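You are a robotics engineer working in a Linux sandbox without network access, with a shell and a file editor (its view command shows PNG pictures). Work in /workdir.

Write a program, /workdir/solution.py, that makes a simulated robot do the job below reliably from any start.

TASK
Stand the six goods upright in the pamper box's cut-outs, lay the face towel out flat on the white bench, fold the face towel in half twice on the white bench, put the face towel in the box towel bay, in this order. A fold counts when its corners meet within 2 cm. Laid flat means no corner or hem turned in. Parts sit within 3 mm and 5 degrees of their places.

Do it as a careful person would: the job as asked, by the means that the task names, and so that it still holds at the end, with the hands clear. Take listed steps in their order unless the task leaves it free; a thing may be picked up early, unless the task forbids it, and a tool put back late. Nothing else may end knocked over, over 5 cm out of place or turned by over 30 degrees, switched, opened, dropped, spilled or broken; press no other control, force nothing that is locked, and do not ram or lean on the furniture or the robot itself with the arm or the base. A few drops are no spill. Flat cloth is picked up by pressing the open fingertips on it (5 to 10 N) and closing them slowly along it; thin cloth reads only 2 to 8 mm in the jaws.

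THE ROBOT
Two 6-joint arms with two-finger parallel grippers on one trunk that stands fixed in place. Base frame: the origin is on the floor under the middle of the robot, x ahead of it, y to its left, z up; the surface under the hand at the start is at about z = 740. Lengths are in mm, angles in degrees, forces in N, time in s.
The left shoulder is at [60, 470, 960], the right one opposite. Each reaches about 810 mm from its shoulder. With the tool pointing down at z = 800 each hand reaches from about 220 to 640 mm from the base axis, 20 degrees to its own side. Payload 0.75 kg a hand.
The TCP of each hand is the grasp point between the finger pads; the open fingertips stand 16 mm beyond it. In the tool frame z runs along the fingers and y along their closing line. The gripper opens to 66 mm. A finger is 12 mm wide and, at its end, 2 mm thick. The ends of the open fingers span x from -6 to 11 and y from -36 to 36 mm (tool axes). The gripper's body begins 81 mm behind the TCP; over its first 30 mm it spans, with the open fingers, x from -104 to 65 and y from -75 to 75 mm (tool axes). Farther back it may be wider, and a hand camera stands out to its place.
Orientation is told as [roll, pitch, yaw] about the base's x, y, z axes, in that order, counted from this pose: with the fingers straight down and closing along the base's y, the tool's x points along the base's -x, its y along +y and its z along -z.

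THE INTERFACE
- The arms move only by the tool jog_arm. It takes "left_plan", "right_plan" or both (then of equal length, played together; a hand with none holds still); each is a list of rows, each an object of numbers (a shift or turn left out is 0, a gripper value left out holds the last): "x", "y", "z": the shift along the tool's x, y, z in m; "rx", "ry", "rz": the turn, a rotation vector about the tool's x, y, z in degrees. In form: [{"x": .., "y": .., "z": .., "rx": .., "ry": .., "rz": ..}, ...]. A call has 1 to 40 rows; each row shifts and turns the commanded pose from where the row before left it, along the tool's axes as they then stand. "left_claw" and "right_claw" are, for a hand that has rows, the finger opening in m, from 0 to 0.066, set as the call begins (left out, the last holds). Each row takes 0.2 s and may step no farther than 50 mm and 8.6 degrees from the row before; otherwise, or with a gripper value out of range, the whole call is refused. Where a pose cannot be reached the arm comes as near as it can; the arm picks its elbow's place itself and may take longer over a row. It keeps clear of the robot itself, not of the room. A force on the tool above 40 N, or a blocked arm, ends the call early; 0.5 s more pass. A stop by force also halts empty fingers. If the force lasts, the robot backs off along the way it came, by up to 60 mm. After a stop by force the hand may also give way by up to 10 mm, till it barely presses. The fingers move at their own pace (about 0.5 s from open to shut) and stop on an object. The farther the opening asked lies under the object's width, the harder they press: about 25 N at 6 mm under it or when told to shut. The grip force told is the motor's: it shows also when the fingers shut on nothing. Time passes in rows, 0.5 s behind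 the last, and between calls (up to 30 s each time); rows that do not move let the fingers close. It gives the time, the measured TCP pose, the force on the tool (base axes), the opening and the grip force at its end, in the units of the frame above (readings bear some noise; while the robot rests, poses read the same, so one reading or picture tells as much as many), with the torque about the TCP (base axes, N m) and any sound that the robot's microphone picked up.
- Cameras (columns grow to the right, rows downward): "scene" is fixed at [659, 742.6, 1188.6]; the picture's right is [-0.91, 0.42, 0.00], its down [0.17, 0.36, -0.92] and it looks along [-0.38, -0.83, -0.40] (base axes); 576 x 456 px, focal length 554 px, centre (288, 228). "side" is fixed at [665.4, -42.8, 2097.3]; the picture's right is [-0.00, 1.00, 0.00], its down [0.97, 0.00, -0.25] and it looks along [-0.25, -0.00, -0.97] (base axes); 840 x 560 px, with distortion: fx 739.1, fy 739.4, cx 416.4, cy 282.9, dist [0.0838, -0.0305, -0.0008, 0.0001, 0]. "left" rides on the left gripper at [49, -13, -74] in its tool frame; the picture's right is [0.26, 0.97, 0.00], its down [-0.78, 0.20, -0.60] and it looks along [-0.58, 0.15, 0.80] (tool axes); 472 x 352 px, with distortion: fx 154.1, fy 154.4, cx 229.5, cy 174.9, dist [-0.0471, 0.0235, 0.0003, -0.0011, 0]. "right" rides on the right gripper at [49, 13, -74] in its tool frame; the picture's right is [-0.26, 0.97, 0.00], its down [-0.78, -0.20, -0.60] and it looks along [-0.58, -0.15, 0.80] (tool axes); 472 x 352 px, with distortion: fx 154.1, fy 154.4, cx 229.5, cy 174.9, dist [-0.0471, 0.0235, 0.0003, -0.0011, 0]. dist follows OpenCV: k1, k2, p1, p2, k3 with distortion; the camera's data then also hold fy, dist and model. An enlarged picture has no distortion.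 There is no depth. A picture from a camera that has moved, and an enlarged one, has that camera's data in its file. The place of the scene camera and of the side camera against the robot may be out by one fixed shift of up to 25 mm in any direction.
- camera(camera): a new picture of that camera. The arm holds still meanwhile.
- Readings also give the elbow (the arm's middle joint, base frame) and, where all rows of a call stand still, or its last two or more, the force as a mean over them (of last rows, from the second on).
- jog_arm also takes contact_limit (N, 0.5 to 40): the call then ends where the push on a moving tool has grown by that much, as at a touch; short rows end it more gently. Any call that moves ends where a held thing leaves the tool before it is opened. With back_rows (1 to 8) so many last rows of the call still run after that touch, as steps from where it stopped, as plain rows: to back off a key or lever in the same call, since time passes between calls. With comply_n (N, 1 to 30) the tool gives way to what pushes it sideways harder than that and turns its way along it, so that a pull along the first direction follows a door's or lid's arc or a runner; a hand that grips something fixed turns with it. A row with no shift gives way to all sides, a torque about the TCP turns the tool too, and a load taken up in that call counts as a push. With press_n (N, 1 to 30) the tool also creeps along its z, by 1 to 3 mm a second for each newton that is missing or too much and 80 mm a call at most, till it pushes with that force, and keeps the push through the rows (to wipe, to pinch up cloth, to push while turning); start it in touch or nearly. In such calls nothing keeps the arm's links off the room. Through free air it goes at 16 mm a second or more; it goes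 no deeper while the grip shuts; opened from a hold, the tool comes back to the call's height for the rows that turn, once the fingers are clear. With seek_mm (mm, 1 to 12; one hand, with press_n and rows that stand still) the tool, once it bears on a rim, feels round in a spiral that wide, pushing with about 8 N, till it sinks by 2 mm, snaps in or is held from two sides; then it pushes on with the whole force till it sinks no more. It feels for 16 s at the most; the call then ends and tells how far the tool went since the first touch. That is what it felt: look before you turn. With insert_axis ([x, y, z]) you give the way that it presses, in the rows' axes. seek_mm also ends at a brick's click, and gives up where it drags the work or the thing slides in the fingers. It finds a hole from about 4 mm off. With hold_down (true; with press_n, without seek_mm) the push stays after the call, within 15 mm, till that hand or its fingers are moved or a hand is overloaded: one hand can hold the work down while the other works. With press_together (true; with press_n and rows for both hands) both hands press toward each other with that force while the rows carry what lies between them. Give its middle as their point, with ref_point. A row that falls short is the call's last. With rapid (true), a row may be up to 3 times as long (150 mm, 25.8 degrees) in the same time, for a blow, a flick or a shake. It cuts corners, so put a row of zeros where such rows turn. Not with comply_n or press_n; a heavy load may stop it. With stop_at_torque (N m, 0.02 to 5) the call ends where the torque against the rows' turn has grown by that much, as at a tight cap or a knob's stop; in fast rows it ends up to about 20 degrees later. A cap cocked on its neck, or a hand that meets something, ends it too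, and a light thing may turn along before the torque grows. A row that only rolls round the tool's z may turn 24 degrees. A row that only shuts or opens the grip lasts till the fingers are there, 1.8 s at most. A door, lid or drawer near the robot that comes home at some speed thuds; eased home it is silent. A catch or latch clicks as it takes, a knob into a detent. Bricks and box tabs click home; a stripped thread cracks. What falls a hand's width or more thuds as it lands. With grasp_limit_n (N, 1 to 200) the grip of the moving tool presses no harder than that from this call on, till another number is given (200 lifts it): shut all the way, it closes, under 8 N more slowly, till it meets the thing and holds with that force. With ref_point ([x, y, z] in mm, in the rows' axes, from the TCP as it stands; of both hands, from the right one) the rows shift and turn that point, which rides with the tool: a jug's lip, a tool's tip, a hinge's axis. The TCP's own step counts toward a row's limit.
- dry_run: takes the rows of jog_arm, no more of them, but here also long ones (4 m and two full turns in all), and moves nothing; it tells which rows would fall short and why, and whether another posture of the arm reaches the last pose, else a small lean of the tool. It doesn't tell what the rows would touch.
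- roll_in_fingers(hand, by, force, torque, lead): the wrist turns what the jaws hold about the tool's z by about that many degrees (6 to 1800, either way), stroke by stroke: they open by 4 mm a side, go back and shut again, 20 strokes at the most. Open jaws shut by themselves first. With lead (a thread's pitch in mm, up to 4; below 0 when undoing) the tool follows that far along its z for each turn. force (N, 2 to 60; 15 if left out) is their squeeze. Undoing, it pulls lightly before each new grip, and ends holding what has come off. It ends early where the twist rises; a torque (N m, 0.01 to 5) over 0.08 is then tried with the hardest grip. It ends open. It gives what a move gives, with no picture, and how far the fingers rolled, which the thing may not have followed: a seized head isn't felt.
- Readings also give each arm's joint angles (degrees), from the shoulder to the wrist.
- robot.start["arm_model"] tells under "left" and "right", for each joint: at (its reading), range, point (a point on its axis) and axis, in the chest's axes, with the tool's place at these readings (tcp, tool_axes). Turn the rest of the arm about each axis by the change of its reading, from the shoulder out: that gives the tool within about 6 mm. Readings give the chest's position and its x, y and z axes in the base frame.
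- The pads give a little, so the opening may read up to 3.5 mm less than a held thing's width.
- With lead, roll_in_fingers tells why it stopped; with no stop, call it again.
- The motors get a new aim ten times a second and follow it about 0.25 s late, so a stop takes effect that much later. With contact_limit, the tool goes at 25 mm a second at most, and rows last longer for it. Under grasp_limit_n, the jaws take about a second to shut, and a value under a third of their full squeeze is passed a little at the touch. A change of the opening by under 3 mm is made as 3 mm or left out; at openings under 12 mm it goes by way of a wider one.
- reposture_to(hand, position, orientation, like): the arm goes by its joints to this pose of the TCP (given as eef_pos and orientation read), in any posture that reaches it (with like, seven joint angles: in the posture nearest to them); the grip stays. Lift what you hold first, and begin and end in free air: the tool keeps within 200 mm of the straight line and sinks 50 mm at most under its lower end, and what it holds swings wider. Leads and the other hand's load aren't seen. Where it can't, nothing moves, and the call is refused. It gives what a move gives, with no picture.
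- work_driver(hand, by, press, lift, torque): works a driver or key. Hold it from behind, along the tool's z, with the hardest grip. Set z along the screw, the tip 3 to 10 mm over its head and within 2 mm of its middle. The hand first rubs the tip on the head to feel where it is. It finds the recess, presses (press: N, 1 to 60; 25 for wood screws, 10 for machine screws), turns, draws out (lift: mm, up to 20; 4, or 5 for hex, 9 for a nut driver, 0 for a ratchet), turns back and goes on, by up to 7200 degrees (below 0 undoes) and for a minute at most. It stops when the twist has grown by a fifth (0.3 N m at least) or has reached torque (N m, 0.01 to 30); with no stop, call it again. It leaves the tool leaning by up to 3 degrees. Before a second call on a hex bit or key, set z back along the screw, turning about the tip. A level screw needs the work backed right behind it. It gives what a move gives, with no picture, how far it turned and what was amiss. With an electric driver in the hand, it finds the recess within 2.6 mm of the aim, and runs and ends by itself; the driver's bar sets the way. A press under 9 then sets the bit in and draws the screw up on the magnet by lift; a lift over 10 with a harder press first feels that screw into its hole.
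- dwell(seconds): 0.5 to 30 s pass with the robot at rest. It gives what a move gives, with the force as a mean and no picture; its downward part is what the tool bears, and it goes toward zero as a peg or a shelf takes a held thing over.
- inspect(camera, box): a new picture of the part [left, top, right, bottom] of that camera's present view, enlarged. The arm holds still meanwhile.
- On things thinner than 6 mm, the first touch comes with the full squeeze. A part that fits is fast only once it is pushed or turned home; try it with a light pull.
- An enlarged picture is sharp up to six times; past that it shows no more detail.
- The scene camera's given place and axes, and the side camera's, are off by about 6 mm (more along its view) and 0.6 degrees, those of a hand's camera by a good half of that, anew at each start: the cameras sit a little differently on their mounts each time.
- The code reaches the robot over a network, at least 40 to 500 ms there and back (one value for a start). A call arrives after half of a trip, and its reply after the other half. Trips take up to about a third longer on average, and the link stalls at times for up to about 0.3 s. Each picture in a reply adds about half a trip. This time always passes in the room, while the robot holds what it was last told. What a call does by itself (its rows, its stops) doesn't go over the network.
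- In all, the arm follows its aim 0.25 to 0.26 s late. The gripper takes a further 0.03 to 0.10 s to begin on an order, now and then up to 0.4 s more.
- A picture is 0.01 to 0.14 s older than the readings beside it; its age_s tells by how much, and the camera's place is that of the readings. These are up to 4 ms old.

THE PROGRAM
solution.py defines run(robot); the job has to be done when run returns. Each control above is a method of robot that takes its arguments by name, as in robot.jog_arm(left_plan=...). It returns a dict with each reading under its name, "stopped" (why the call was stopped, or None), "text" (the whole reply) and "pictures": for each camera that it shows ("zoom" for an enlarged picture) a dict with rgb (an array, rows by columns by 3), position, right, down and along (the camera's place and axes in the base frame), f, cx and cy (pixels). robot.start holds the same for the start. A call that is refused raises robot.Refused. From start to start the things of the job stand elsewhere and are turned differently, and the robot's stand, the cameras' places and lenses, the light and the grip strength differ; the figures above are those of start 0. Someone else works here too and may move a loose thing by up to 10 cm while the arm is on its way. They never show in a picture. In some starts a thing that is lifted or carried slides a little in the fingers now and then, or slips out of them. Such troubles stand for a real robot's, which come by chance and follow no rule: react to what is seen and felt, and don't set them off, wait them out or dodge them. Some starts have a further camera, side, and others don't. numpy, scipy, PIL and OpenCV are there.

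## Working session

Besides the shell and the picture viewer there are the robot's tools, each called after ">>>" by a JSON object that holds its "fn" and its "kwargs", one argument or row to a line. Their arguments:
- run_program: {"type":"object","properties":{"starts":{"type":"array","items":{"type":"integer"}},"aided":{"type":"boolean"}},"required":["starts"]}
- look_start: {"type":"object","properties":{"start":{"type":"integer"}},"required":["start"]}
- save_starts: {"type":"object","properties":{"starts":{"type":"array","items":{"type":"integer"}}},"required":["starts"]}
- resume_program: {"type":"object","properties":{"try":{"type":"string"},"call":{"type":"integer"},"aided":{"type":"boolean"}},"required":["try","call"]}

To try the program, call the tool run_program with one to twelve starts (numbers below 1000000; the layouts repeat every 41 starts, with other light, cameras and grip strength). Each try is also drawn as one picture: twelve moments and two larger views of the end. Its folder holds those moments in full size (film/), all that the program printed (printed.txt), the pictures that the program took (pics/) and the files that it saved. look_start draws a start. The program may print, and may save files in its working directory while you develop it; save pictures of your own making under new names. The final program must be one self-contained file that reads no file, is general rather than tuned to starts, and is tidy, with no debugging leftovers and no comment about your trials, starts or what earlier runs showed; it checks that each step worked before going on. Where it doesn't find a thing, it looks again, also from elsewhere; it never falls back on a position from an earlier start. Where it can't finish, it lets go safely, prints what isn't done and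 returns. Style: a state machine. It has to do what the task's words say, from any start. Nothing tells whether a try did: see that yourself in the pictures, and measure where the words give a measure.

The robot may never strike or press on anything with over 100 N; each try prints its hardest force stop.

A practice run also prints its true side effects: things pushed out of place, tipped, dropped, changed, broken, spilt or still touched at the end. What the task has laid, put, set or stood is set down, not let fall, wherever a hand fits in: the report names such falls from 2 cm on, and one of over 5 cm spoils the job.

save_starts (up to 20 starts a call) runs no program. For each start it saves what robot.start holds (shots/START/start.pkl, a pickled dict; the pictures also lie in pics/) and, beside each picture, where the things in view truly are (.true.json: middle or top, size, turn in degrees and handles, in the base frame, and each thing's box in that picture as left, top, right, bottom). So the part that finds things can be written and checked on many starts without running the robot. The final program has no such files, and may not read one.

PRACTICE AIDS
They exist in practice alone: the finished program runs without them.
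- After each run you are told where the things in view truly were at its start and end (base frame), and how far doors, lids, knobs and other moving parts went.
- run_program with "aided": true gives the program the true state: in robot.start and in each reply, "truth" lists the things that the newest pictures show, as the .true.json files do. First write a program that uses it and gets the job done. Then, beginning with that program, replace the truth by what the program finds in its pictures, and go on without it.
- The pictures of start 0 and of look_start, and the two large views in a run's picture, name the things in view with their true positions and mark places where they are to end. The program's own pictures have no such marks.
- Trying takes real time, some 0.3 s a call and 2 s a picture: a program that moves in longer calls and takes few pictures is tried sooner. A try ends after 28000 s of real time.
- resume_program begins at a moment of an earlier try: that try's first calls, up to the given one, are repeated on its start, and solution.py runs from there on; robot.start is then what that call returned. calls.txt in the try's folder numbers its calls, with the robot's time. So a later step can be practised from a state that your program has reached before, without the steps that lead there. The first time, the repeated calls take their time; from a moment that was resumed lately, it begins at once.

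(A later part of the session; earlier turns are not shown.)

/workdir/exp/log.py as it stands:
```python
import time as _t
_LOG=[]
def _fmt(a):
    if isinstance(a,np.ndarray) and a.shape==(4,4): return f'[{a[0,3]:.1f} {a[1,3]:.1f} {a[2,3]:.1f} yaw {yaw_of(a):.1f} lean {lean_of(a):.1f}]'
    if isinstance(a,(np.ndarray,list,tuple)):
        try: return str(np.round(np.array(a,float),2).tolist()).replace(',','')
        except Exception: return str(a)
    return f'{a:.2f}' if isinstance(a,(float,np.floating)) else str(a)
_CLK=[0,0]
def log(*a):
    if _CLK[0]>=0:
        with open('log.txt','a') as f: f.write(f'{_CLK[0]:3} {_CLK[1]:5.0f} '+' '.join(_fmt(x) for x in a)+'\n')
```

View /workdir/dbg/a.png

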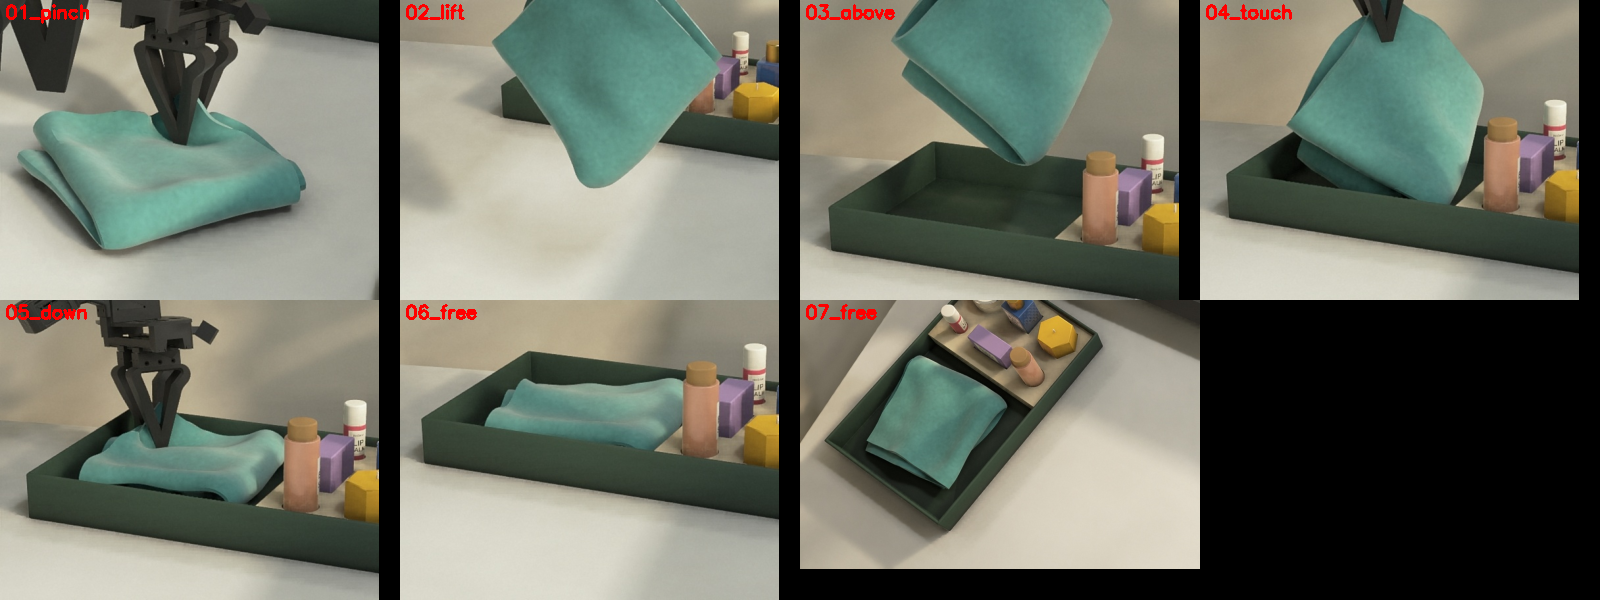

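```bash
cd /workdir && ls && wc -l src/*.py exp/*.py && cat build.sh
```

```text
build.sh
d1.py
d10.py
d11.py
d12.py
d13.py
d14.py
d2.py
d3.py
d4.py
d5.py
d6.py
d7.py
d8.py
d9.py
dbg
dev.py
exp
fit0.py
kin0.py
kin1.py
lay0.py
lib.py
mont.py
pics
rd.py
runs
shots
sm.py
solution.py
src
start0
t1.py
t2.py
t3.py
    8 src/00_head.py
  245 src/10_arm.py
  180 src/20_shapes.py
  123 src/30_view.py
  186 src/40_find.py
  108 src/50_rig.py
  117 src/60_plan.py
  334 src/70_goods.py
    9 src/90_job.py
   83 exp/core0.py
   19 exp/e1.py
   21 exp/e2.py
   28 exp/e3.py
   18 exp/e4.py
   56 exp/e5.py
   23 exp/e6.py
   16 exp/e7.py
   11 exp/g1.py
   53 exp/hook.py
   12 exp/log.py
    1 exp/p.py
   17 exp/t1.py
   19 exp/t2.py
   19 exp/t3.py
   14 exp/t4.py
   47 exp/tw.py
 1767 total
#!/bin/sh
# build.sh final -> tidy solution.py ; build.sh [extra.py ...] -> solution.py with logging
cd /workdir
python3 - "$@" <<'P'
import glob,sys,re
parts=[open(f).read().strip('\n') for f in sorted(glob.glob('src/*.py'))]
s=parts[0]+'\n\n'+'\n\n\n'.join(parts[1:])+'\n'
lg=open('exp/log.py').read()
open('lib.py','w').write(s+lg+'\n_CLK[0]=-1\n')
if sys.argv[1:]==['final']: s=re.sub(r'(?m)^\s*log\(.*\n','',s) if False else ''.join(l for l in s.splitlines(True) if not l.lstrip().startswith('log('))
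else:
    s+='\n\n'+lg+open('exp/hook.py').read()
    for f in sys.argv[1:]: s+='\n\n'+open(f).read()
open('solution.py','w').write(s)
compile(s,'solution.py','exec')
P
```

```bash
cd /workdir && cat src/00_head.py src/10_arm.py src/50_rig.py
```

```text
from functools import cached_property, lru_cache
from itertools import product

import cv2
import numpy as np
from scipy.optimize import least_squares
from scipy.spatial import ConvexHull
from scipy.spatial.transform import Rotation
# ------------------------------------------------------------------ geometry

UP = np.array([0.0, 0.0, 1.0])


class Trouble(Exception):
    """A step that did not work; the state machine decides how to go on."""


class Stopped(Trouble):
    """A move that the robot ended early."""


def first(entry):
    return entry[0]


def unit(v):
    return np.asarray(v, float) / (np.linalg.norm(v, axis=-1, keepdims=True) + 1e-12)


def wrap(angle, period=360.0):
    return (angle + period / 2) % period - period / 2


def heading(v):
    return float(np.degrees(np.arctan2(v[1], v[0])))


def toward(angle):
    return np.array([np.cos(np.radians(angle)), np.sin(np.radians(angle)), 0.0])


def at_height(p, z):
    return np.array([p[0], p[1], z], float)


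def turn(vector):
    return Rotation.from_rotvec(vector, degrees=True).as_matrix()


def turn_vector(matrix):
    return Rotation.from_matrix(matrix).as_rotvec(degrees=True)


def pose(place=(0, 0, 0), axes=None):
    T = np.eye(4)
    T[:3, 3] = place
    if axes is not None:
        T[:3, :3] = axes
    return T


def about(axis, angle):
    """The pose that is turned about axis 0, 1 or 2."""
    c, s = np.cos(np.radians(angle)), np.sin(np.radians(angle))
    i, j = (axis + 1) % 3, (axis + 2) % 3
    T = np.eye(4)
    T[i, i], T[i, j], T[j, i], T[j, j] = c, -s, s, c
    return T


def inverse(T):
    return pose(-T[:3, :3].T @ T[:3, 3], T[:3, :3].T)


def apply(T, points):
    return np.asarray(points, float) @ T[:3, :3].T + T[:3, 3]


def shifted(T, shift):
    return pose(T[:3, 3] + shift, T[:3, :3])


def nudge(change):
    """The pose made of a shift and a turn vector."""
    return pose(change[:3], turn(change[3:]))


def difference(A, B):
    """The shift and the turn vector that lead from A to B, in the axes of A."""
    change = inverse(A) @ B
    return np.concatenate([change[:3, 3], turn_vector(change[:3, :3])])


def upright(place, yaw):
    return pose(place) @ about(2, yaw)


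def yaw_of(T):
    return heading(T[:2, 0])


def lean_of(T):
    return float(np.degrees(np.arccos(np.clip(T[2, 2], -1, 1))))


def blend(A, B, share):
    part = turn(turn_vector(B[:3, :3] @ A[:3, :3].T) * share)
    return pose(A[:3, 3] + share * (B[:3, 3] - A[:3, 3]), part @ A[:3, :3])


def tool(place, facing, tilt=0.0):
    """A tool pose whose camera looks along `facing`; with tilt the fingers point that way too."""
    return pose(place) @ about(2, facing) @ about(1, 180 - tilt)


# ------------------------------------------------------------------ arms


def told_pose(picture):
    axes = Rotation.from_matrix(np.transpose([picture["right"], picture["down"], picture["along"]]))
    return pose(picture["position"], axes.as_matrix())


class Lens:
    """How points in a camera's frame map to its pixels."""

    def __init__(self, picture):
        self.size = np.array(np.shape(picture["rgb"])[1::-1])
        self.focal = np.array([picture["f"], picture.get("fy", picture["f"])])
        self.centre = np.array([picture["cx"], picture["cy"]])
        self.dist = np.array(picture.get("dist", np.zeros(5)), float)

    def project(self, points):
        x, y = np.moveaxis(points[..., :2] / np.maximum(points[..., 2:], 1e-3), -1, 0).clip(-9, 9)
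        k1, k2, p1, p2, k3 = self.dist
        r2 = np.minimum(x * x + y * y, 4)
        scale = 1 + r2 * (k1 + r2 * (k2 + r2 * k3))
        bent = [x * scale + 2 * p1 * x * y + p2 * (r2 + 2 * x * x), y * scale + p1 * (r2 + 2 * y * y) + 2 * p2 * x * y]
        return np.stack(bent, -1) * self.focal + self.centre

    def rays(self, pixels):
        flat = (np.reshape(pixels, (-1, 1, 2)) - self.centre) / self.focal
        straight = cv2.undistortPoints(flat, np.eye(3), self.dist)[:, 0]
        return unit(np.column_stack([straight, np.ones(len(straight))]))


class Arm:
    """Kinematics and state of one arm.

    The joints are: azimuth, lean of the upper arm, bend of the elbow, roll of the forearm, pitch
    and roll of the wrist. They truly stand `offsets` away from where the motors read them. `goal`
    is the true pose that is wanted and `aim` what the robot was told to get there.
    """

    def __init__(self, name, start):
        model = start["arm_model"][name]
        points = np.array(model["point"]) + start["chest position"]
        self.name = name
        self.side = 1 if name == "left" else -1
        self.shoulder = points[1]
        self.upper = np.linalg.norm(points[3] - points[1])
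        self.fore = np.linalg.norm(points[5] - points[3])
        self.hand = np.linalg.norm(np.array(model["tcp"]) - model["point"][5])
        self.offsets = np.zeros(6)
        self.read(start)
        self.camera = self.camera_as_told = inverse(self.reading) @ told_pose(start["pictures"][name])
        self.lens = Lens(start["pictures"][name])
        self.halt()
        used = [0, 1, 3, 4, 5, 6]
        zero = np.array(model["at"])[used] - self.joints(self.reading)
        zero[[0, 3, 5]] = 0
        self.limits = np.array(model["range"])[used] - zero[:, None]

    def read(self, reply):
        angles = Rotation.from_euler("xyz", reply[self.name + "_orientation"], degrees=True)
        self.reading = pose(reply[self.name + "_eef_pos"], angles.as_matrix()) @ about(1, 180)
        self.force = np.array(reply[self.name + "_contact_force"])
        self.opening = reply[self.name + "_gripper_width"]
        self.angles = reply[self.name + "_joint angles"]

    def forward(self, q):
        elbow = upright(self.shoulder, q[0]) @ about(1, q[1]) @ pose(UP * self.upper)
        wrist = elbow @ about(1, q[2]) @ pose(UP * self.fore)
        return wrist @ about(2, q[3]) @ about(1, q[4]) @ about(2, q[5]) @ pose(UP * self.hand)

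    def wrist(self, T):
        return T[:3, 3] - self.hand * T[:3, 2] - self.shoulder

    def joints(self, T):
        w = self.wrist(T)
        a, b, d = self.upper, self.fore, np.linalg.norm(w)
        bend = np.arccos(np.clip((d * d - a * a - b * b) / (2 * a * b), -1, 1))
        lean = np.arctan2(np.hypot(w[0], w[1]), w[2]) - np.arctan2(b * np.sin(bend), a + b * np.cos(bend))
        R = (about(2, heading(w)) @ about(1, np.degrees(lean + bend)))[:3, :3].T @ T[:3, :3]
        rest = np.arctan2(R[1, 2], R[0, 2]), np.arccos(np.clip(R[2, 2], -1, 1)), np.arctan2(R[2, 1], -R[2, 0])
        return np.array([heading(w), *np.degrees([lean, bend, *rest])])

    def ease(self, T):
        """Degrees by which the pose stays off joint limits, a straight elbow and a straight wrist."""
        q = self.joints(T) - self.offsets
        room = np.minimum(q - self.limits[:, 0], self.limits[:, 1] - q).min()
        beyond = max(0.0, np.linalg.norm(self.wrist(T)) - self.upper - self.fore)
        return min(room - 3, (q[2] - 18) / 2, q[4] - 15, 100 - abs(q[3])) - beyond

    def within_reach(self, T):
        """The pose, drawn toward the shoulder if the elbow would have to be straight."""
        w = self.wrist(T)
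        most = np.sqrt(max((self.upper + self.fore - 6) ** 2 - w[2] ** 2, 1))
        return shifted(T, -toward(heading(w)) * max(0.0, np.hypot(w[0], w[1]) - most))

    def leg(self, A, B):
        """The way from A to B as a function of the share gone; wide turns go the way the joints can."""
        a, b = self.joints(A), self.joints(B)
        if abs(b[5] - a[5]) < 100:
            return lambda share: blend(A, B, share)
        return lambda share: pose(blend(A, B, share)[:3, 3], self.forward(a + share * (b - a))[:3, :3])

    def bearing(self, place):
        return heading(np.asarray(place)[:2] - self.shoulder[:2])

    def distance(self, place):
        return float(np.linalg.norm(np.asarray(place)[:2] - self.shoulder[:2]))

    def truly(self, reading):
        return self.forward(self.joints(reading) + self.offsets)

    @property
    def now(self):
        return self.truly(self.reading)

    def halt(self):
        self.aim, self.goal = self.reading, self.now
        self.trim, self.slack = np.zeros(6), np.zeros(6)

    def command(self, T, press=0.0):
        """The aim for the next goal: each joint is told to lead by what weight and friction take away."""
        q = self.joints(self.within_reach(T))
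        lever = self.distance(T[:3, 3] - 100 * T[:3, 2]) / 1000
        lead = np.array([0.15, 0.26 - lever + press, -0.11, 0.2, 0.27, 0.22])
        play = np.array([0.28, 3.6 * lever - 0.13, 0.9, 0.36, 0.48, 0.45])
        self.slack = np.clip(self.slack + 5 * (q - self.joints(self.within_reach(self.goal))), -play, 0)
        self.goal = T
        return self.within_reach(self.forward(q - self.offsets + lead + self.slack + self.trim))

    def learn(self, gain=1.0):
        """Make later aims allow for what the joints now lack, in free air."""
        lack = self.joints(self.within_reach(self.goal)) - self.joints(self.now)
        self.trim = (self.trim + gain * lack).clip(-1.2, 1.2)


def row(before, after):
    values = difference(before, after) / [1000, 1000, 1000, 1, 1, 1]
    return dict(zip(("x", "y", "z", "rx", "ry", "rz"), map(float, values)))

# ------------------------------------------------------------------ moving and looking


class Rig:
    """The robot's controls, in true poses."""

    def __init__(self, robot):
        self.robot = robot
        self.left, self.right = self.arms = [Arm(name, robot.start) for name in ("left", "right")]

    def take(self, reply):
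        for arm in self.arms:
            arm.read(reply)
        return reply

    def play(self, paths, claws=None, **options):
        """Send {arm: aims}, all equally many."""
        aims = {arm: [arm.aim] for arm in paths}
        for step in zip(*paths.values()):
            parts = max(rows_for(aims[arm][-1], aim, 49, 8.4) for arm, aim in zip(paths, step))
            for arm, aim in zip(paths, step):
                aims[arm] += [blend(aims[arm][-1], aim, (k + 1) / parts) for k in range(parts)]
        for begin in range(0, len(aims[arm]) - 1, 40):
            call = {arm.name + "_claw": float(np.clip(width, 0, 66)) / 1000 for arm, width in (claws or {}).items()}
            for arm in paths:
                part = aims[arm][begin:begin + 41]
                call[arm.name + "_plan"] = [row(*pair) for pair in zip(part, part[1:])]
                arm.aim = part[-1]
            reply = self.take(self.robot.jog_arm(**call, **options))
            if reply["stopped"]:
                for arm in paths:
                    arm.halt()
                raise Stopped(reply["stopped"])

    def move(self, routes, speed=30.0, claws=None, press=0.0, **options):
        """Take each arm of {arm: true poses} along straight lines through its poses, leg by leg together.

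        The speed is in mm a row. With `press` the shoulder leads downward by so many degrees more.
        """
        paths = {arm: [] for arm in routes}
        for ends in zip(*routes.values()):
            legs = {arm: arm.leg(arm.goal, end) for arm, end in zip(routes, ends)}
            count = max(rows_for(way(s), way(s + 0.2), speed / 5, 1.0) for way in legs.values() for s in (0, 0.4, 0.8))
            steps = np.arange(1, count + 1) / count
            for arm, way in legs.items():
                paths[arm] += [arm.command(way(s), press) for s in steps - 0.08 * np.sin(2 * np.pi * steps)]
        self.play(paths, claws, **options)

    def travel(self, targets, height, speed=30.0, claws=None):
        """Go to {arm: true pose}, and sideways only at this height or above it."""
        routes = {}
        for arm, T in targets.items():
            routes[arm] = [shifted(end, UP * max(0.0, height - end[2, 3])) for end in (arm.goal, T)] + [T]
            arm.trim = np.zeros(6)
        self.move(routes, speed, claws)

    def shift(self, arm, by, speed=20.0, **options):
        self.move({arm: [shifted(arm.goal, by)]}, speed, **options)

    def grip(self, claws, **options):
        self.play({arm: [arm.aim] * 3 for arm in claws}, claws, **options)

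    def correct(self, arms, tolerance, tries=2):
        """Work off what the soft joints leave between the goals and where the tools are."""
        for _ in range(tries):
            astray = [arm for arm in arms if np.linalg.norm(arm.goal[:3, 3] - arm.now[:3, 3]) > tolerance]
            if not astray:
                return
            for arm in astray:
                arm.learn()
            self.play({arm: [arm.command(arm.goal)] for arm in astray})

    def press(self, arms, rows, claws=None, **options):
        """A call in which the robot feels its own way, so that its aim is only roughly known after it."""
        try:
            self.play({arm: [arm.aim] * rows for arm in arms}, claws, **options)
        except Stopped:
            pass
        for arm in arms:
            arm.halt()

    def resync(self, *arms):
        """Tell the arms, which are in free air, their aims anew."""
        for arm in arms:
            arm.halt()
            angles = Rotation.from_matrix((arm.aim @ about(1, -180))[:3, :3]).as_euler("xyz", degrees=True)
            self.take(self.robot.reposture_to(hand=arm.name, position=arm.aim[:3, 3].tolist(), orientation=angles.tolist()))

    def look(self, arm, at=None):
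        """A picture of the hand's camera, enlarged round the points `at` if given."""
        if at is None:
            picture = self.robot.camera(camera=arm.name)["pictures"][arm.name]
        else:
            pixels = arm.lens.project(apply(inverse(arm.now @ arm.camera), at))
            size = arm.lens.size
            half = size * np.clip((np.ptp(pixels, axis=0) / size).max(), 0.2, 1) / 2
            middle = np.clip((pixels.min(0) + pixels.max(0)) / 2, half, size - half)
            box = [int(round(edge)) for edge in (*(middle - half), *(middle + half))]
            picture = self.robot.inspect(camera=arm.name, box=box)["pictures"]["zoom"]
        arm.reading = told_pose(picture) @ inverse(arm.camera_as_told)
        return View(picture, arm)


def rows_for(A, B, shift, angle):
    """How many rows lead from A to B if each may shift and turn so far."""
    sizes = np.linalg.norm(difference(A, B).reshape(2, 3), axis=1)
    return max(1, int(np.ceil((sizes / [shift, angle]).max())))
```

```bash
cd /workdir && cat src/70_goods.py src/90_job.py
```

```text
# ------------------------------------------------------------------ the goods

HIGH = 900.0


class Packing:
    """The states that put the goods into the box. Each gives the next state."""

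    def obstacles(self, but=None):
        goods = {**self.loose, **{good: self.box @ good.seat for good in self.seated}}
        return [(BOX, self.box)] + [(good, T) for good, T in goods.items() if good is not but]

    def rest(self, *arms):
        """Lift the hands away to their own sides."""
        self.rig.travel({arm: tool([300, 430 * arm.side, 1020], 0) for arm in arms or self.rig.arms}, HIGH + 20)

    def view_of(self, arm, spot, height, aside=0.0, tilt=0.0):
        """A pose from which the hand's camera sees a spot of the bench clear of the fingers."""
        facing = arm.bearing(spot) + aside
        tilts = sorted(range(-15, 50, 5), key=lambda other: abs(other - tilt))
        back = toward(facing) * (height - BENCH)
        poses = [tool(at_height(spot, height) - back * np.tan(np.radians(t)), facing, t) for t in tilts]
        return max(poses, key=lambda T: min(arm.ease(T), 8))

    def calibrate(self):
        """Find the cameras on their mounts and the joints' offsets, by looking at the fingers and the box."""
        rig = self.rig
        rig.resync(*rig.arms)
        rig.travel({arm: tool([330, 360 * arm.side, 1030], 0) for arm in rig.arms}, HIGH, claws=dict.fromkeys(rig.arms, 66))
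        views = {arm: [rig.look(arm)] for arm in rig.arms}
        guess = None
        for x, y, facing in ((350, -250, 50), (420, -150, 10), (300, -100, 30), (480, -250, 60)):
            rig.travel({rig.right: tool([x, y, 1030], facing, 15)}, HIGH)
            view = rig.look(rig.right)
            views[rig.right].append(view)
            sighted = (sight_box(view, T, 3.5) for T in box_guesses(views[rig.right]))
            guess = next((upright(at_height(T[:3, 3], BENCH), yaw_of(T)) for T in sighted if T is not None), None)
            if guess is not None:
                break
        if guess is None:
            raise Trouble("the box is not to be seen")
        sightings = []
        for arm in (rig.right, rig.left):
            spot = apply(guess, [0, 45, 0])
            for height, aside, tilt in ((1000, 0, 0), (930, 50, 10), (900, 0, 35), (930, -50, 10), (1060, -20, 30), (960, 25, 20)):
                rig.travel({arm: self.view_of(arm, spot, height, aside * -arm.side, tilt)}, HIGH)
                views[arm].append(rig.look(arm))
            self.rest(arm)
            if fit_camera(arm, views[arm]) < 0.5:
                raise Trouble("the fingers are not to be seen")
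            sighted = [(view, sight_box(view, guess, 3.5)) for view in views[arm][-6:]]
            found = [(view, inverse(view.eye) @ T) for view, T in sighted if T is not None]
            if len(found) < 4:
                raise Trouble("the box was not seen often enough")
            sightings += found
        self.box, misses = fit_joints(sightings, guess)
        log("calib", len(sightings), abs(misses).max(1), rig.left.offsets, rig.right.offsets)
        if np.percentile(abs(misses).max(1), 80) > 8:
            raise Trouble("the views of the box disagree")
        rig.resync(*rig.arms)
        self.home = self.box
        self.front = min(305.0, footprint(self.box)[:, 0].min())
        return self.survey

    def see_box(self, view, others=()):
        """Bring the box's pose up to date from a view; gives it as this view has it, or None."""
        others = [*others, *self.obstacles()[1:]]
        T, share, count = fit(BOX, self.box, [view], (6, 6, 1.5, 0.4, 0.4, 2), (8, 5, 3, 2, 2), others)
        log("box", difference(self.box, T), share, count)
        if share < 0.65 or count < 50:
            sighted = (sight_box(view, guess, 1.5, others) for guess in [self.box, *box_guesses([view])])
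            T = next((T for T in sighted if T is not None and lean_of(T) < 3), None)
            if T is None:
                return None
        self.box = upright(at_height(T[:3, 3], BENCH), yaw_of(T))
        return T

    def survey(self):
        """Find the box and all goods that are not in their cut-outs, looking farther afield if need be."""
        arm, views = self.rig.right, []
        self.loose = {}
        rounds = [[(430, -180, 30, 10), (480, -420, 0, 10), (250, -420, 0, 0), (250, -200, 20, 0)],
                  [(560, -300, 10, 25), (480, -600, -15, 10), (260, -600, -20, 0), (400, 0, 50, 15), (280, -40, 40, 0)]]
        for stops in rounds:
            for x, y, facing, tilt in stops:
                self.rig.travel({arm: tool([x, y, 1010], facing, tilt)}, HIGH, claws={arm: 66})
                views.append(self.rig.look(arm))
            if all(self.see_box(view) is None for view in views[-len(stops):]):
                continue
            for good in GOODS[::-1]:
                if good not in self.seated and good not in self.loose:
                    T = find_good(good, views, self.box, self.obstacles())
                    log("found", good.name, T)
                    if T is not None:
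                        self.loose[good] = T
                        self.front = min(self.front, T[0, 3] - good.radius)
            if len(self.loose) + len(self.seated) == len(GOODS):
                return self.choose
        raise Trouble("not all goods are to be seen")

    def nearer_place(self, goods):
        """Where the box can slide past these {good: pose} so that its empty cut-outs are in easy reach."""
        arm, best = self.rig.right, (np.inf, self.box)
        seats = np.array([good.seat[:3, 3] for good in GOODS if good not in self.seated])
        for x, y in product(range(-180, 21, 20), range(-240, 1, 20)):
            end = shifted(self.box, [x, y, 0])
            holes = apply(end, seats)
            far = np.maximum([arm.distance(hole) - 600 for hole in holes], 0)
            cost = (far ** 2).mean() / 10 + np.hypot(x, y) / 4
            steady = holes[:, 0].min() > self.front + 10 and footprint(end)[:, 0].min() > max(200, self.front - 70)
            if cost < best[0] and (steady or x == y == 0) and slide_is_free(self.box, end, goods):
                if x == y == 0 or wall_grasp(arm, self.box, end, [*goods.items()])[1] is not None:
                    best = (cost, end)
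        return best

    def free_spots(self, good):
        """Places on the bench, in easy reach and away from all else, to stand a good on."""
        spots = [[x, y, BENCH] for x in range(340, 541, 50) for y in range(-540, -200, 40)]
        things = [(shape, T) for shape, T in self.obstacles(good)]
        rooms = [min(clearance(np.array([spot]) + UP * 15, things), 90) - 0.1 * (spot[1] + 540) for spot in spots]
        return [pose(spots[k]) for k in np.argsort(rooms)[::-1][:2]]

    def choose(self):
        """Take the next good, low ones first; before that bring the box within reach."""
        arm = self.rig.right
        waiting = [good for good in GOODS if good in self.loose]
        if not waiting:
            return self.check_goods
        good = waiting[0]
        far = arm.distance(apply(self.box, good.seat[:3, 3]))
        if far > 645:
            end = self.nearer_place(self.loose)[1]
            if arm.distance(apply(end, good.seat[:3, 3])) < far - 25:
                self.box_target = end
                return self.shift_box
        if far > 690:
            without = {good: self.nearer_place({g: T for g, T in self.loose.items() if g is not good})[0] for good in waiting}
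            good = min(without, key=without.get)
            far = arm.distance(apply(self.box, good.seat[:3, 3]))
        self.good, self.to_box = good, far <= 690
        return self.pick

    def plan_carry(self):
        """Plan the way into the cut-out or, where one grasp won't do for that, to a free spot."""
        arm, good = self.rig.right, self.good
        start, obstacles = self.loose[good], self.obstacles(good)
        plan = best_carry(arm, good, start, [self.box @ good.seat], obstacles) if self.to_box else (np.inf,)
        if plan[0] > (40 if good in self.restood else 28):
            self.to_box = False
            plan = best_carry(arm, good, start, self.free_spots(good), obstacles)
        if plan[1] is None:
            raise Trouble(f"there is no way to take the {good.name}")
        log("plan", good.name, self.to_box, plan[0], plan[1].tilt, plan[1].width)
        _, self.grasp, self.loose[good], self.target = plan

    def shift_box(self):
        self.slide_box(self.box_target)
        return self.choose

    def slide_box(self, end):
        """Hold the box by a long wall and slide it to about this pose."""
        rig, arm = self.rig, self.rig.right
        goods = self.obstacles()[1:]
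        for _ in range(3):
            before = self.box
            hold = wall_grasp(arm, before, end, goods)[1]
            if hold is None:
                raise Trouble("there is no way to hold the box")
            rig.travel({arm: shifted(before @ hold, UP * 75)}, HIGH, claws={arm: 40})
            seen = self.see_box(rig.look(arm))
            if seen is None:
                raise Trouble("the box is not where it was")
            if np.linalg.norm(seen[:3, 3] - before[:3, 3]) < 10:
                break
        hand = seen @ hold
        rig.move({arm: [shifted(hand, UP * 22)]}, 18, {arm: WALL_OPENING})
        arm.learn(0.6)
        rig.move({arm: [hand]}, 8)
        rig.grip({arm: 0})
        log("wall", difference(hand, arm.now), arm.opening)
        if not 1.5 < arm.opening < 8:
            raise Trouble("the fingers missed the box's wall")
        held = inverse(arm.now) @ seen
        rig.move({arm: [shifted(end @ inverse(held), UP * 2)]}, 14)
        self.box = arm.now @ held
        log("slid", end, self.box)
        rig.grip({arm: WALL_OPENING})
        rig.shift(arm, UP * 80)
        self.box = upright(at_height(self.box[:3, 3], BENCH), yaw_of(self.box))
        if self.see_box(rig.look(arm)) is None:
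            raise Trouble("the box was lost while it slid")
        log("slid to", self.box)

    def around(self, good, T, margin):
        """Corners of the space that a good takes at pose T, with a margin."""
        side = 2 * (good.radius + margin)
        return apply(T, np.vstack([level(oblong(side, side), z) for z in (-margin, good.height + margin)]))

    def headroom(self, a, b, but=None):
        """The top of what stands near the way from a to b."""
        way = np.linspace(a[:2], b[:2], 30)
        tops = [apply(T, UP * good.height)[2] for good, T in self.obstacles(but)[1:]
                if np.linalg.norm(way - T[:2, 3], axis=1).min() < 95]
        return max([BENCH + WALL_TOP + 2, *tops])

    def pick(self):
        """Look at the good from close by, take it and lift it."""
        rig, arm, good = self.rig, self.rig.right, self.good
        for _ in range(3):
            self.plan_carry()
            start = self.loose[good]
            hand = start @ self.grasp.pose
            top = self.headroom(start[:3, 3], start[:3, 3])
            rig.travel({arm: shifted(hand, UP * (top + 42 - hand[2, 3]))}, HIGH, claws={arm: 66})
            view = rig.look(arm, self.around(good, start, 14))
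            guesses = [upright(start[:3, 3], yaw) @ pose(axes=start[:3, :3]) for yaw in (0, -8, 8)]
            seen, share = settle(good, guesses, [view], 10, self.obstacles(good))
            log("close", good.name, difference(start, seen), share)
            if share < good.clear:
                seen = find_good(good, [rig.look(arm)], self.box, self.obstacles(good))
                if seen is None:
                    return self.survey
            self.loose[good] = seen
            if share >= good.clear and self.grasp.cost(arm, seen, self.obstacles(good)) < np.inf:
                break
        else:
            raise Trouble(f"the {good.name} could not be made out")
        rig.move({arm: [shifted(seen @ self.grasp.pose, UP * (good.height - good.grip + 18))]}, 14, {arm: self.grasp.opening})
        arm.learn(0.6)
        seen, share = settle(good, [seen], [rig.look(arm, self.around(good, seen, 10))], 4, self.obstacles(good))
        log("last", difference(self.loose[good], seen), share)
        if share < good.clear:
            raise Trouble(f"the {good.name} is no longer where it was")
        hand = seen @ self.grasp.pose
        rig.move({arm: [shifted(hand, UP * (good.height - good.grip + 10)), hand]}, 6)
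        rig.correct([arm], 3)
        log("at grasp", difference(hand, arm.now))
        rig.grip({arm: 0})
        log("gripped", arm.opening, self.grasp.width)
        if not -5 < arm.opening - self.grasp.width < 2:
            raise Trouble(f"the fingers missed the {good.name}")
        slip = difference(arm.now, hand)
        self.held = pose(slip[:3] * [1, 0, 1]) @ inverse(self.grasp.pose)
        del self.loose[good]
        return self.insert if self.to_box else self.set_down

    def carry(self, T):
        """Carry the held good, low over what is in the way, to pose T."""
        arm = self.rig.right
        foot = self.headroom((arm.now @ self.held)[:3, 3], T[:3, 3]) + 22
        hand = T @ inverse(self.held)
        self.rig.travel({arm: hand}, foot + hand[2, 3] - T[2, 3], 20)

    def see_held(self):
        """Bring up to date how the good sits in the fingers."""
        arm, good = self.rig.right, self.good
        if arm.opening < self.grasp.width - 8:
            raise Trouble(f"the {good.name} slipped out of the fingers")
        view = self.rig.look(arm, self.around(good, arm.now @ self.held, 8))
        middle = pose(UP * good.grip)
        shape, spread = Moved(good, inverse(middle)), (2, 2, 2, 2, 2, 2 * bool(good.period))
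        found = fit(shape, view.hand @ self.held @ middle, [view], spread, (8, 5, 3, 2, 2))
        log("held", good.name, difference(view.hand @ self.held @ middle, found[0]), found[1], found[2])
        self.held = inverse(view.hand) @ found[0] @ inverse(middle)

    def insert(self):
        """Dip the held good's foot into its cut-out, slide it to the wall, set it upright and lower it."""
        rig, arm, good = self.rig, self.rig.right, self.good
        depth = INSERT_TOP - HOLE_FLOOR
        seat = inverse(self.box) @ self.target
        self.carry(shifted(self.target, UP * (depth + 22)))
        for attempt in range(5):
            self.see_held()
            box = self.see_box(rig.look(arm), [(good, arm.now @ self.held)])
            if box is None:
                raise Trouble("the box is not where it was")
            mouth = upright(apply(box @ seat, UP * depth), yaw_of(box @ seat))
            entry, way = tilted_entry(arm, good, mouth, self.held, self.obstacles())
            back = inverse(self.held)
            for height in (12, 6):
                rig.move({arm: [shifted(entry, UP * height - 3 * way) @ back]}, 6)
                log("hover", difference(arm.goal @ self.held, arm.now @ self.held))
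                arm.learn(0.5)
            rig.move({arm: [shifted(entry, -UP * 3 - 3 * way) @ back]}, 3, press=0.3)
            log("dipped", difference(shifted(entry, -3 * way), arm.now @ self.held))
            rig.shift(arm, 7 * way, 2, press=0.3)
            log("wall", difference(entry, arm.now @ self.held))
            rig.move({arm: [shifted(mouth, -UP * 7 + 2 * way) @ back]}, 3, press=0.3)
            off = difference(mouth, arm.now @ self.held)
            log("upright", attempt, good.name, off)
            if off[2] < -3.5:
                rig.move({arm: [upright(at_height((arm.now @ self.held)[:3, 3], mouth[2, 3] - depth), yaw_of(mouth)) @ back]}, 3, press=0.3)
                off = difference(mouth, arm.now @ self.held)
                log("bottom", good.name, off)
                if off[2] < 4 - depth:
                    break
            rig.move({arm: [shifted(arm.now, UP * (25 - off[2]))]}, 6)
        else:
            raise Trouble(f"the {good.name} does not go into its cut-out")
        self.see_held()
        rig.grip({arm: self.grasp.opening})
        rig.shift(arm, UP * 75, 14)
        self.seated.append(good)
        self.held = None
        view = rig.look(arm)
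        box = self.see_box(view)
        T, share, count = fit(good, box @ seat, [view], (1, 1, 5, 1, 1, 1), others=self.obstacles(good))
        log("seated", good.name, difference(box @ seat, T), share, count)
        return self.choose

    def set_down(self):
        """Stand the held good on the bench."""
        rig, arm, good = self.rig, self.rig.right, self.good
        self.carry(shifted(self.target, UP * 25))
        self.see_held()
        hand = self.target @ inverse(self.held)
        rig.move({arm: [shifted(hand, UP * 9)]}, 6)
        arm.learn(0.6)
        rig.move({arm: [hand]}, 3, press=0.3)
        self.loose[good] = upright(at_height((arm.now @ self.held)[:3, 3], BENCH), yaw_of(self.target))
        self.restood.add(good)
        rig.grip({arm: self.grasp.opening})
        rig.shift(arm, UP * 75, 14)
        return self.choose

    def check_goods(self):
        return self.park_box

    def park_box(self):
        """Slide the box to the right, so that both hands have room for the towel."""
        self.slide_box(upright([np.clip(self.box[0, 3], self.front + 170, 520), -410, BENCH], yaw_of(self.box)))
        self.rest(self.rig.right)
        return None

# ------------------------------------------------------------------ the job


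class Job(Packing):
    def __init__(self, robot):
        self.rig = Rig(robot)
        self.box = self.home = None
        self.loose, self.seated, self.restood = {}, [], set()
```

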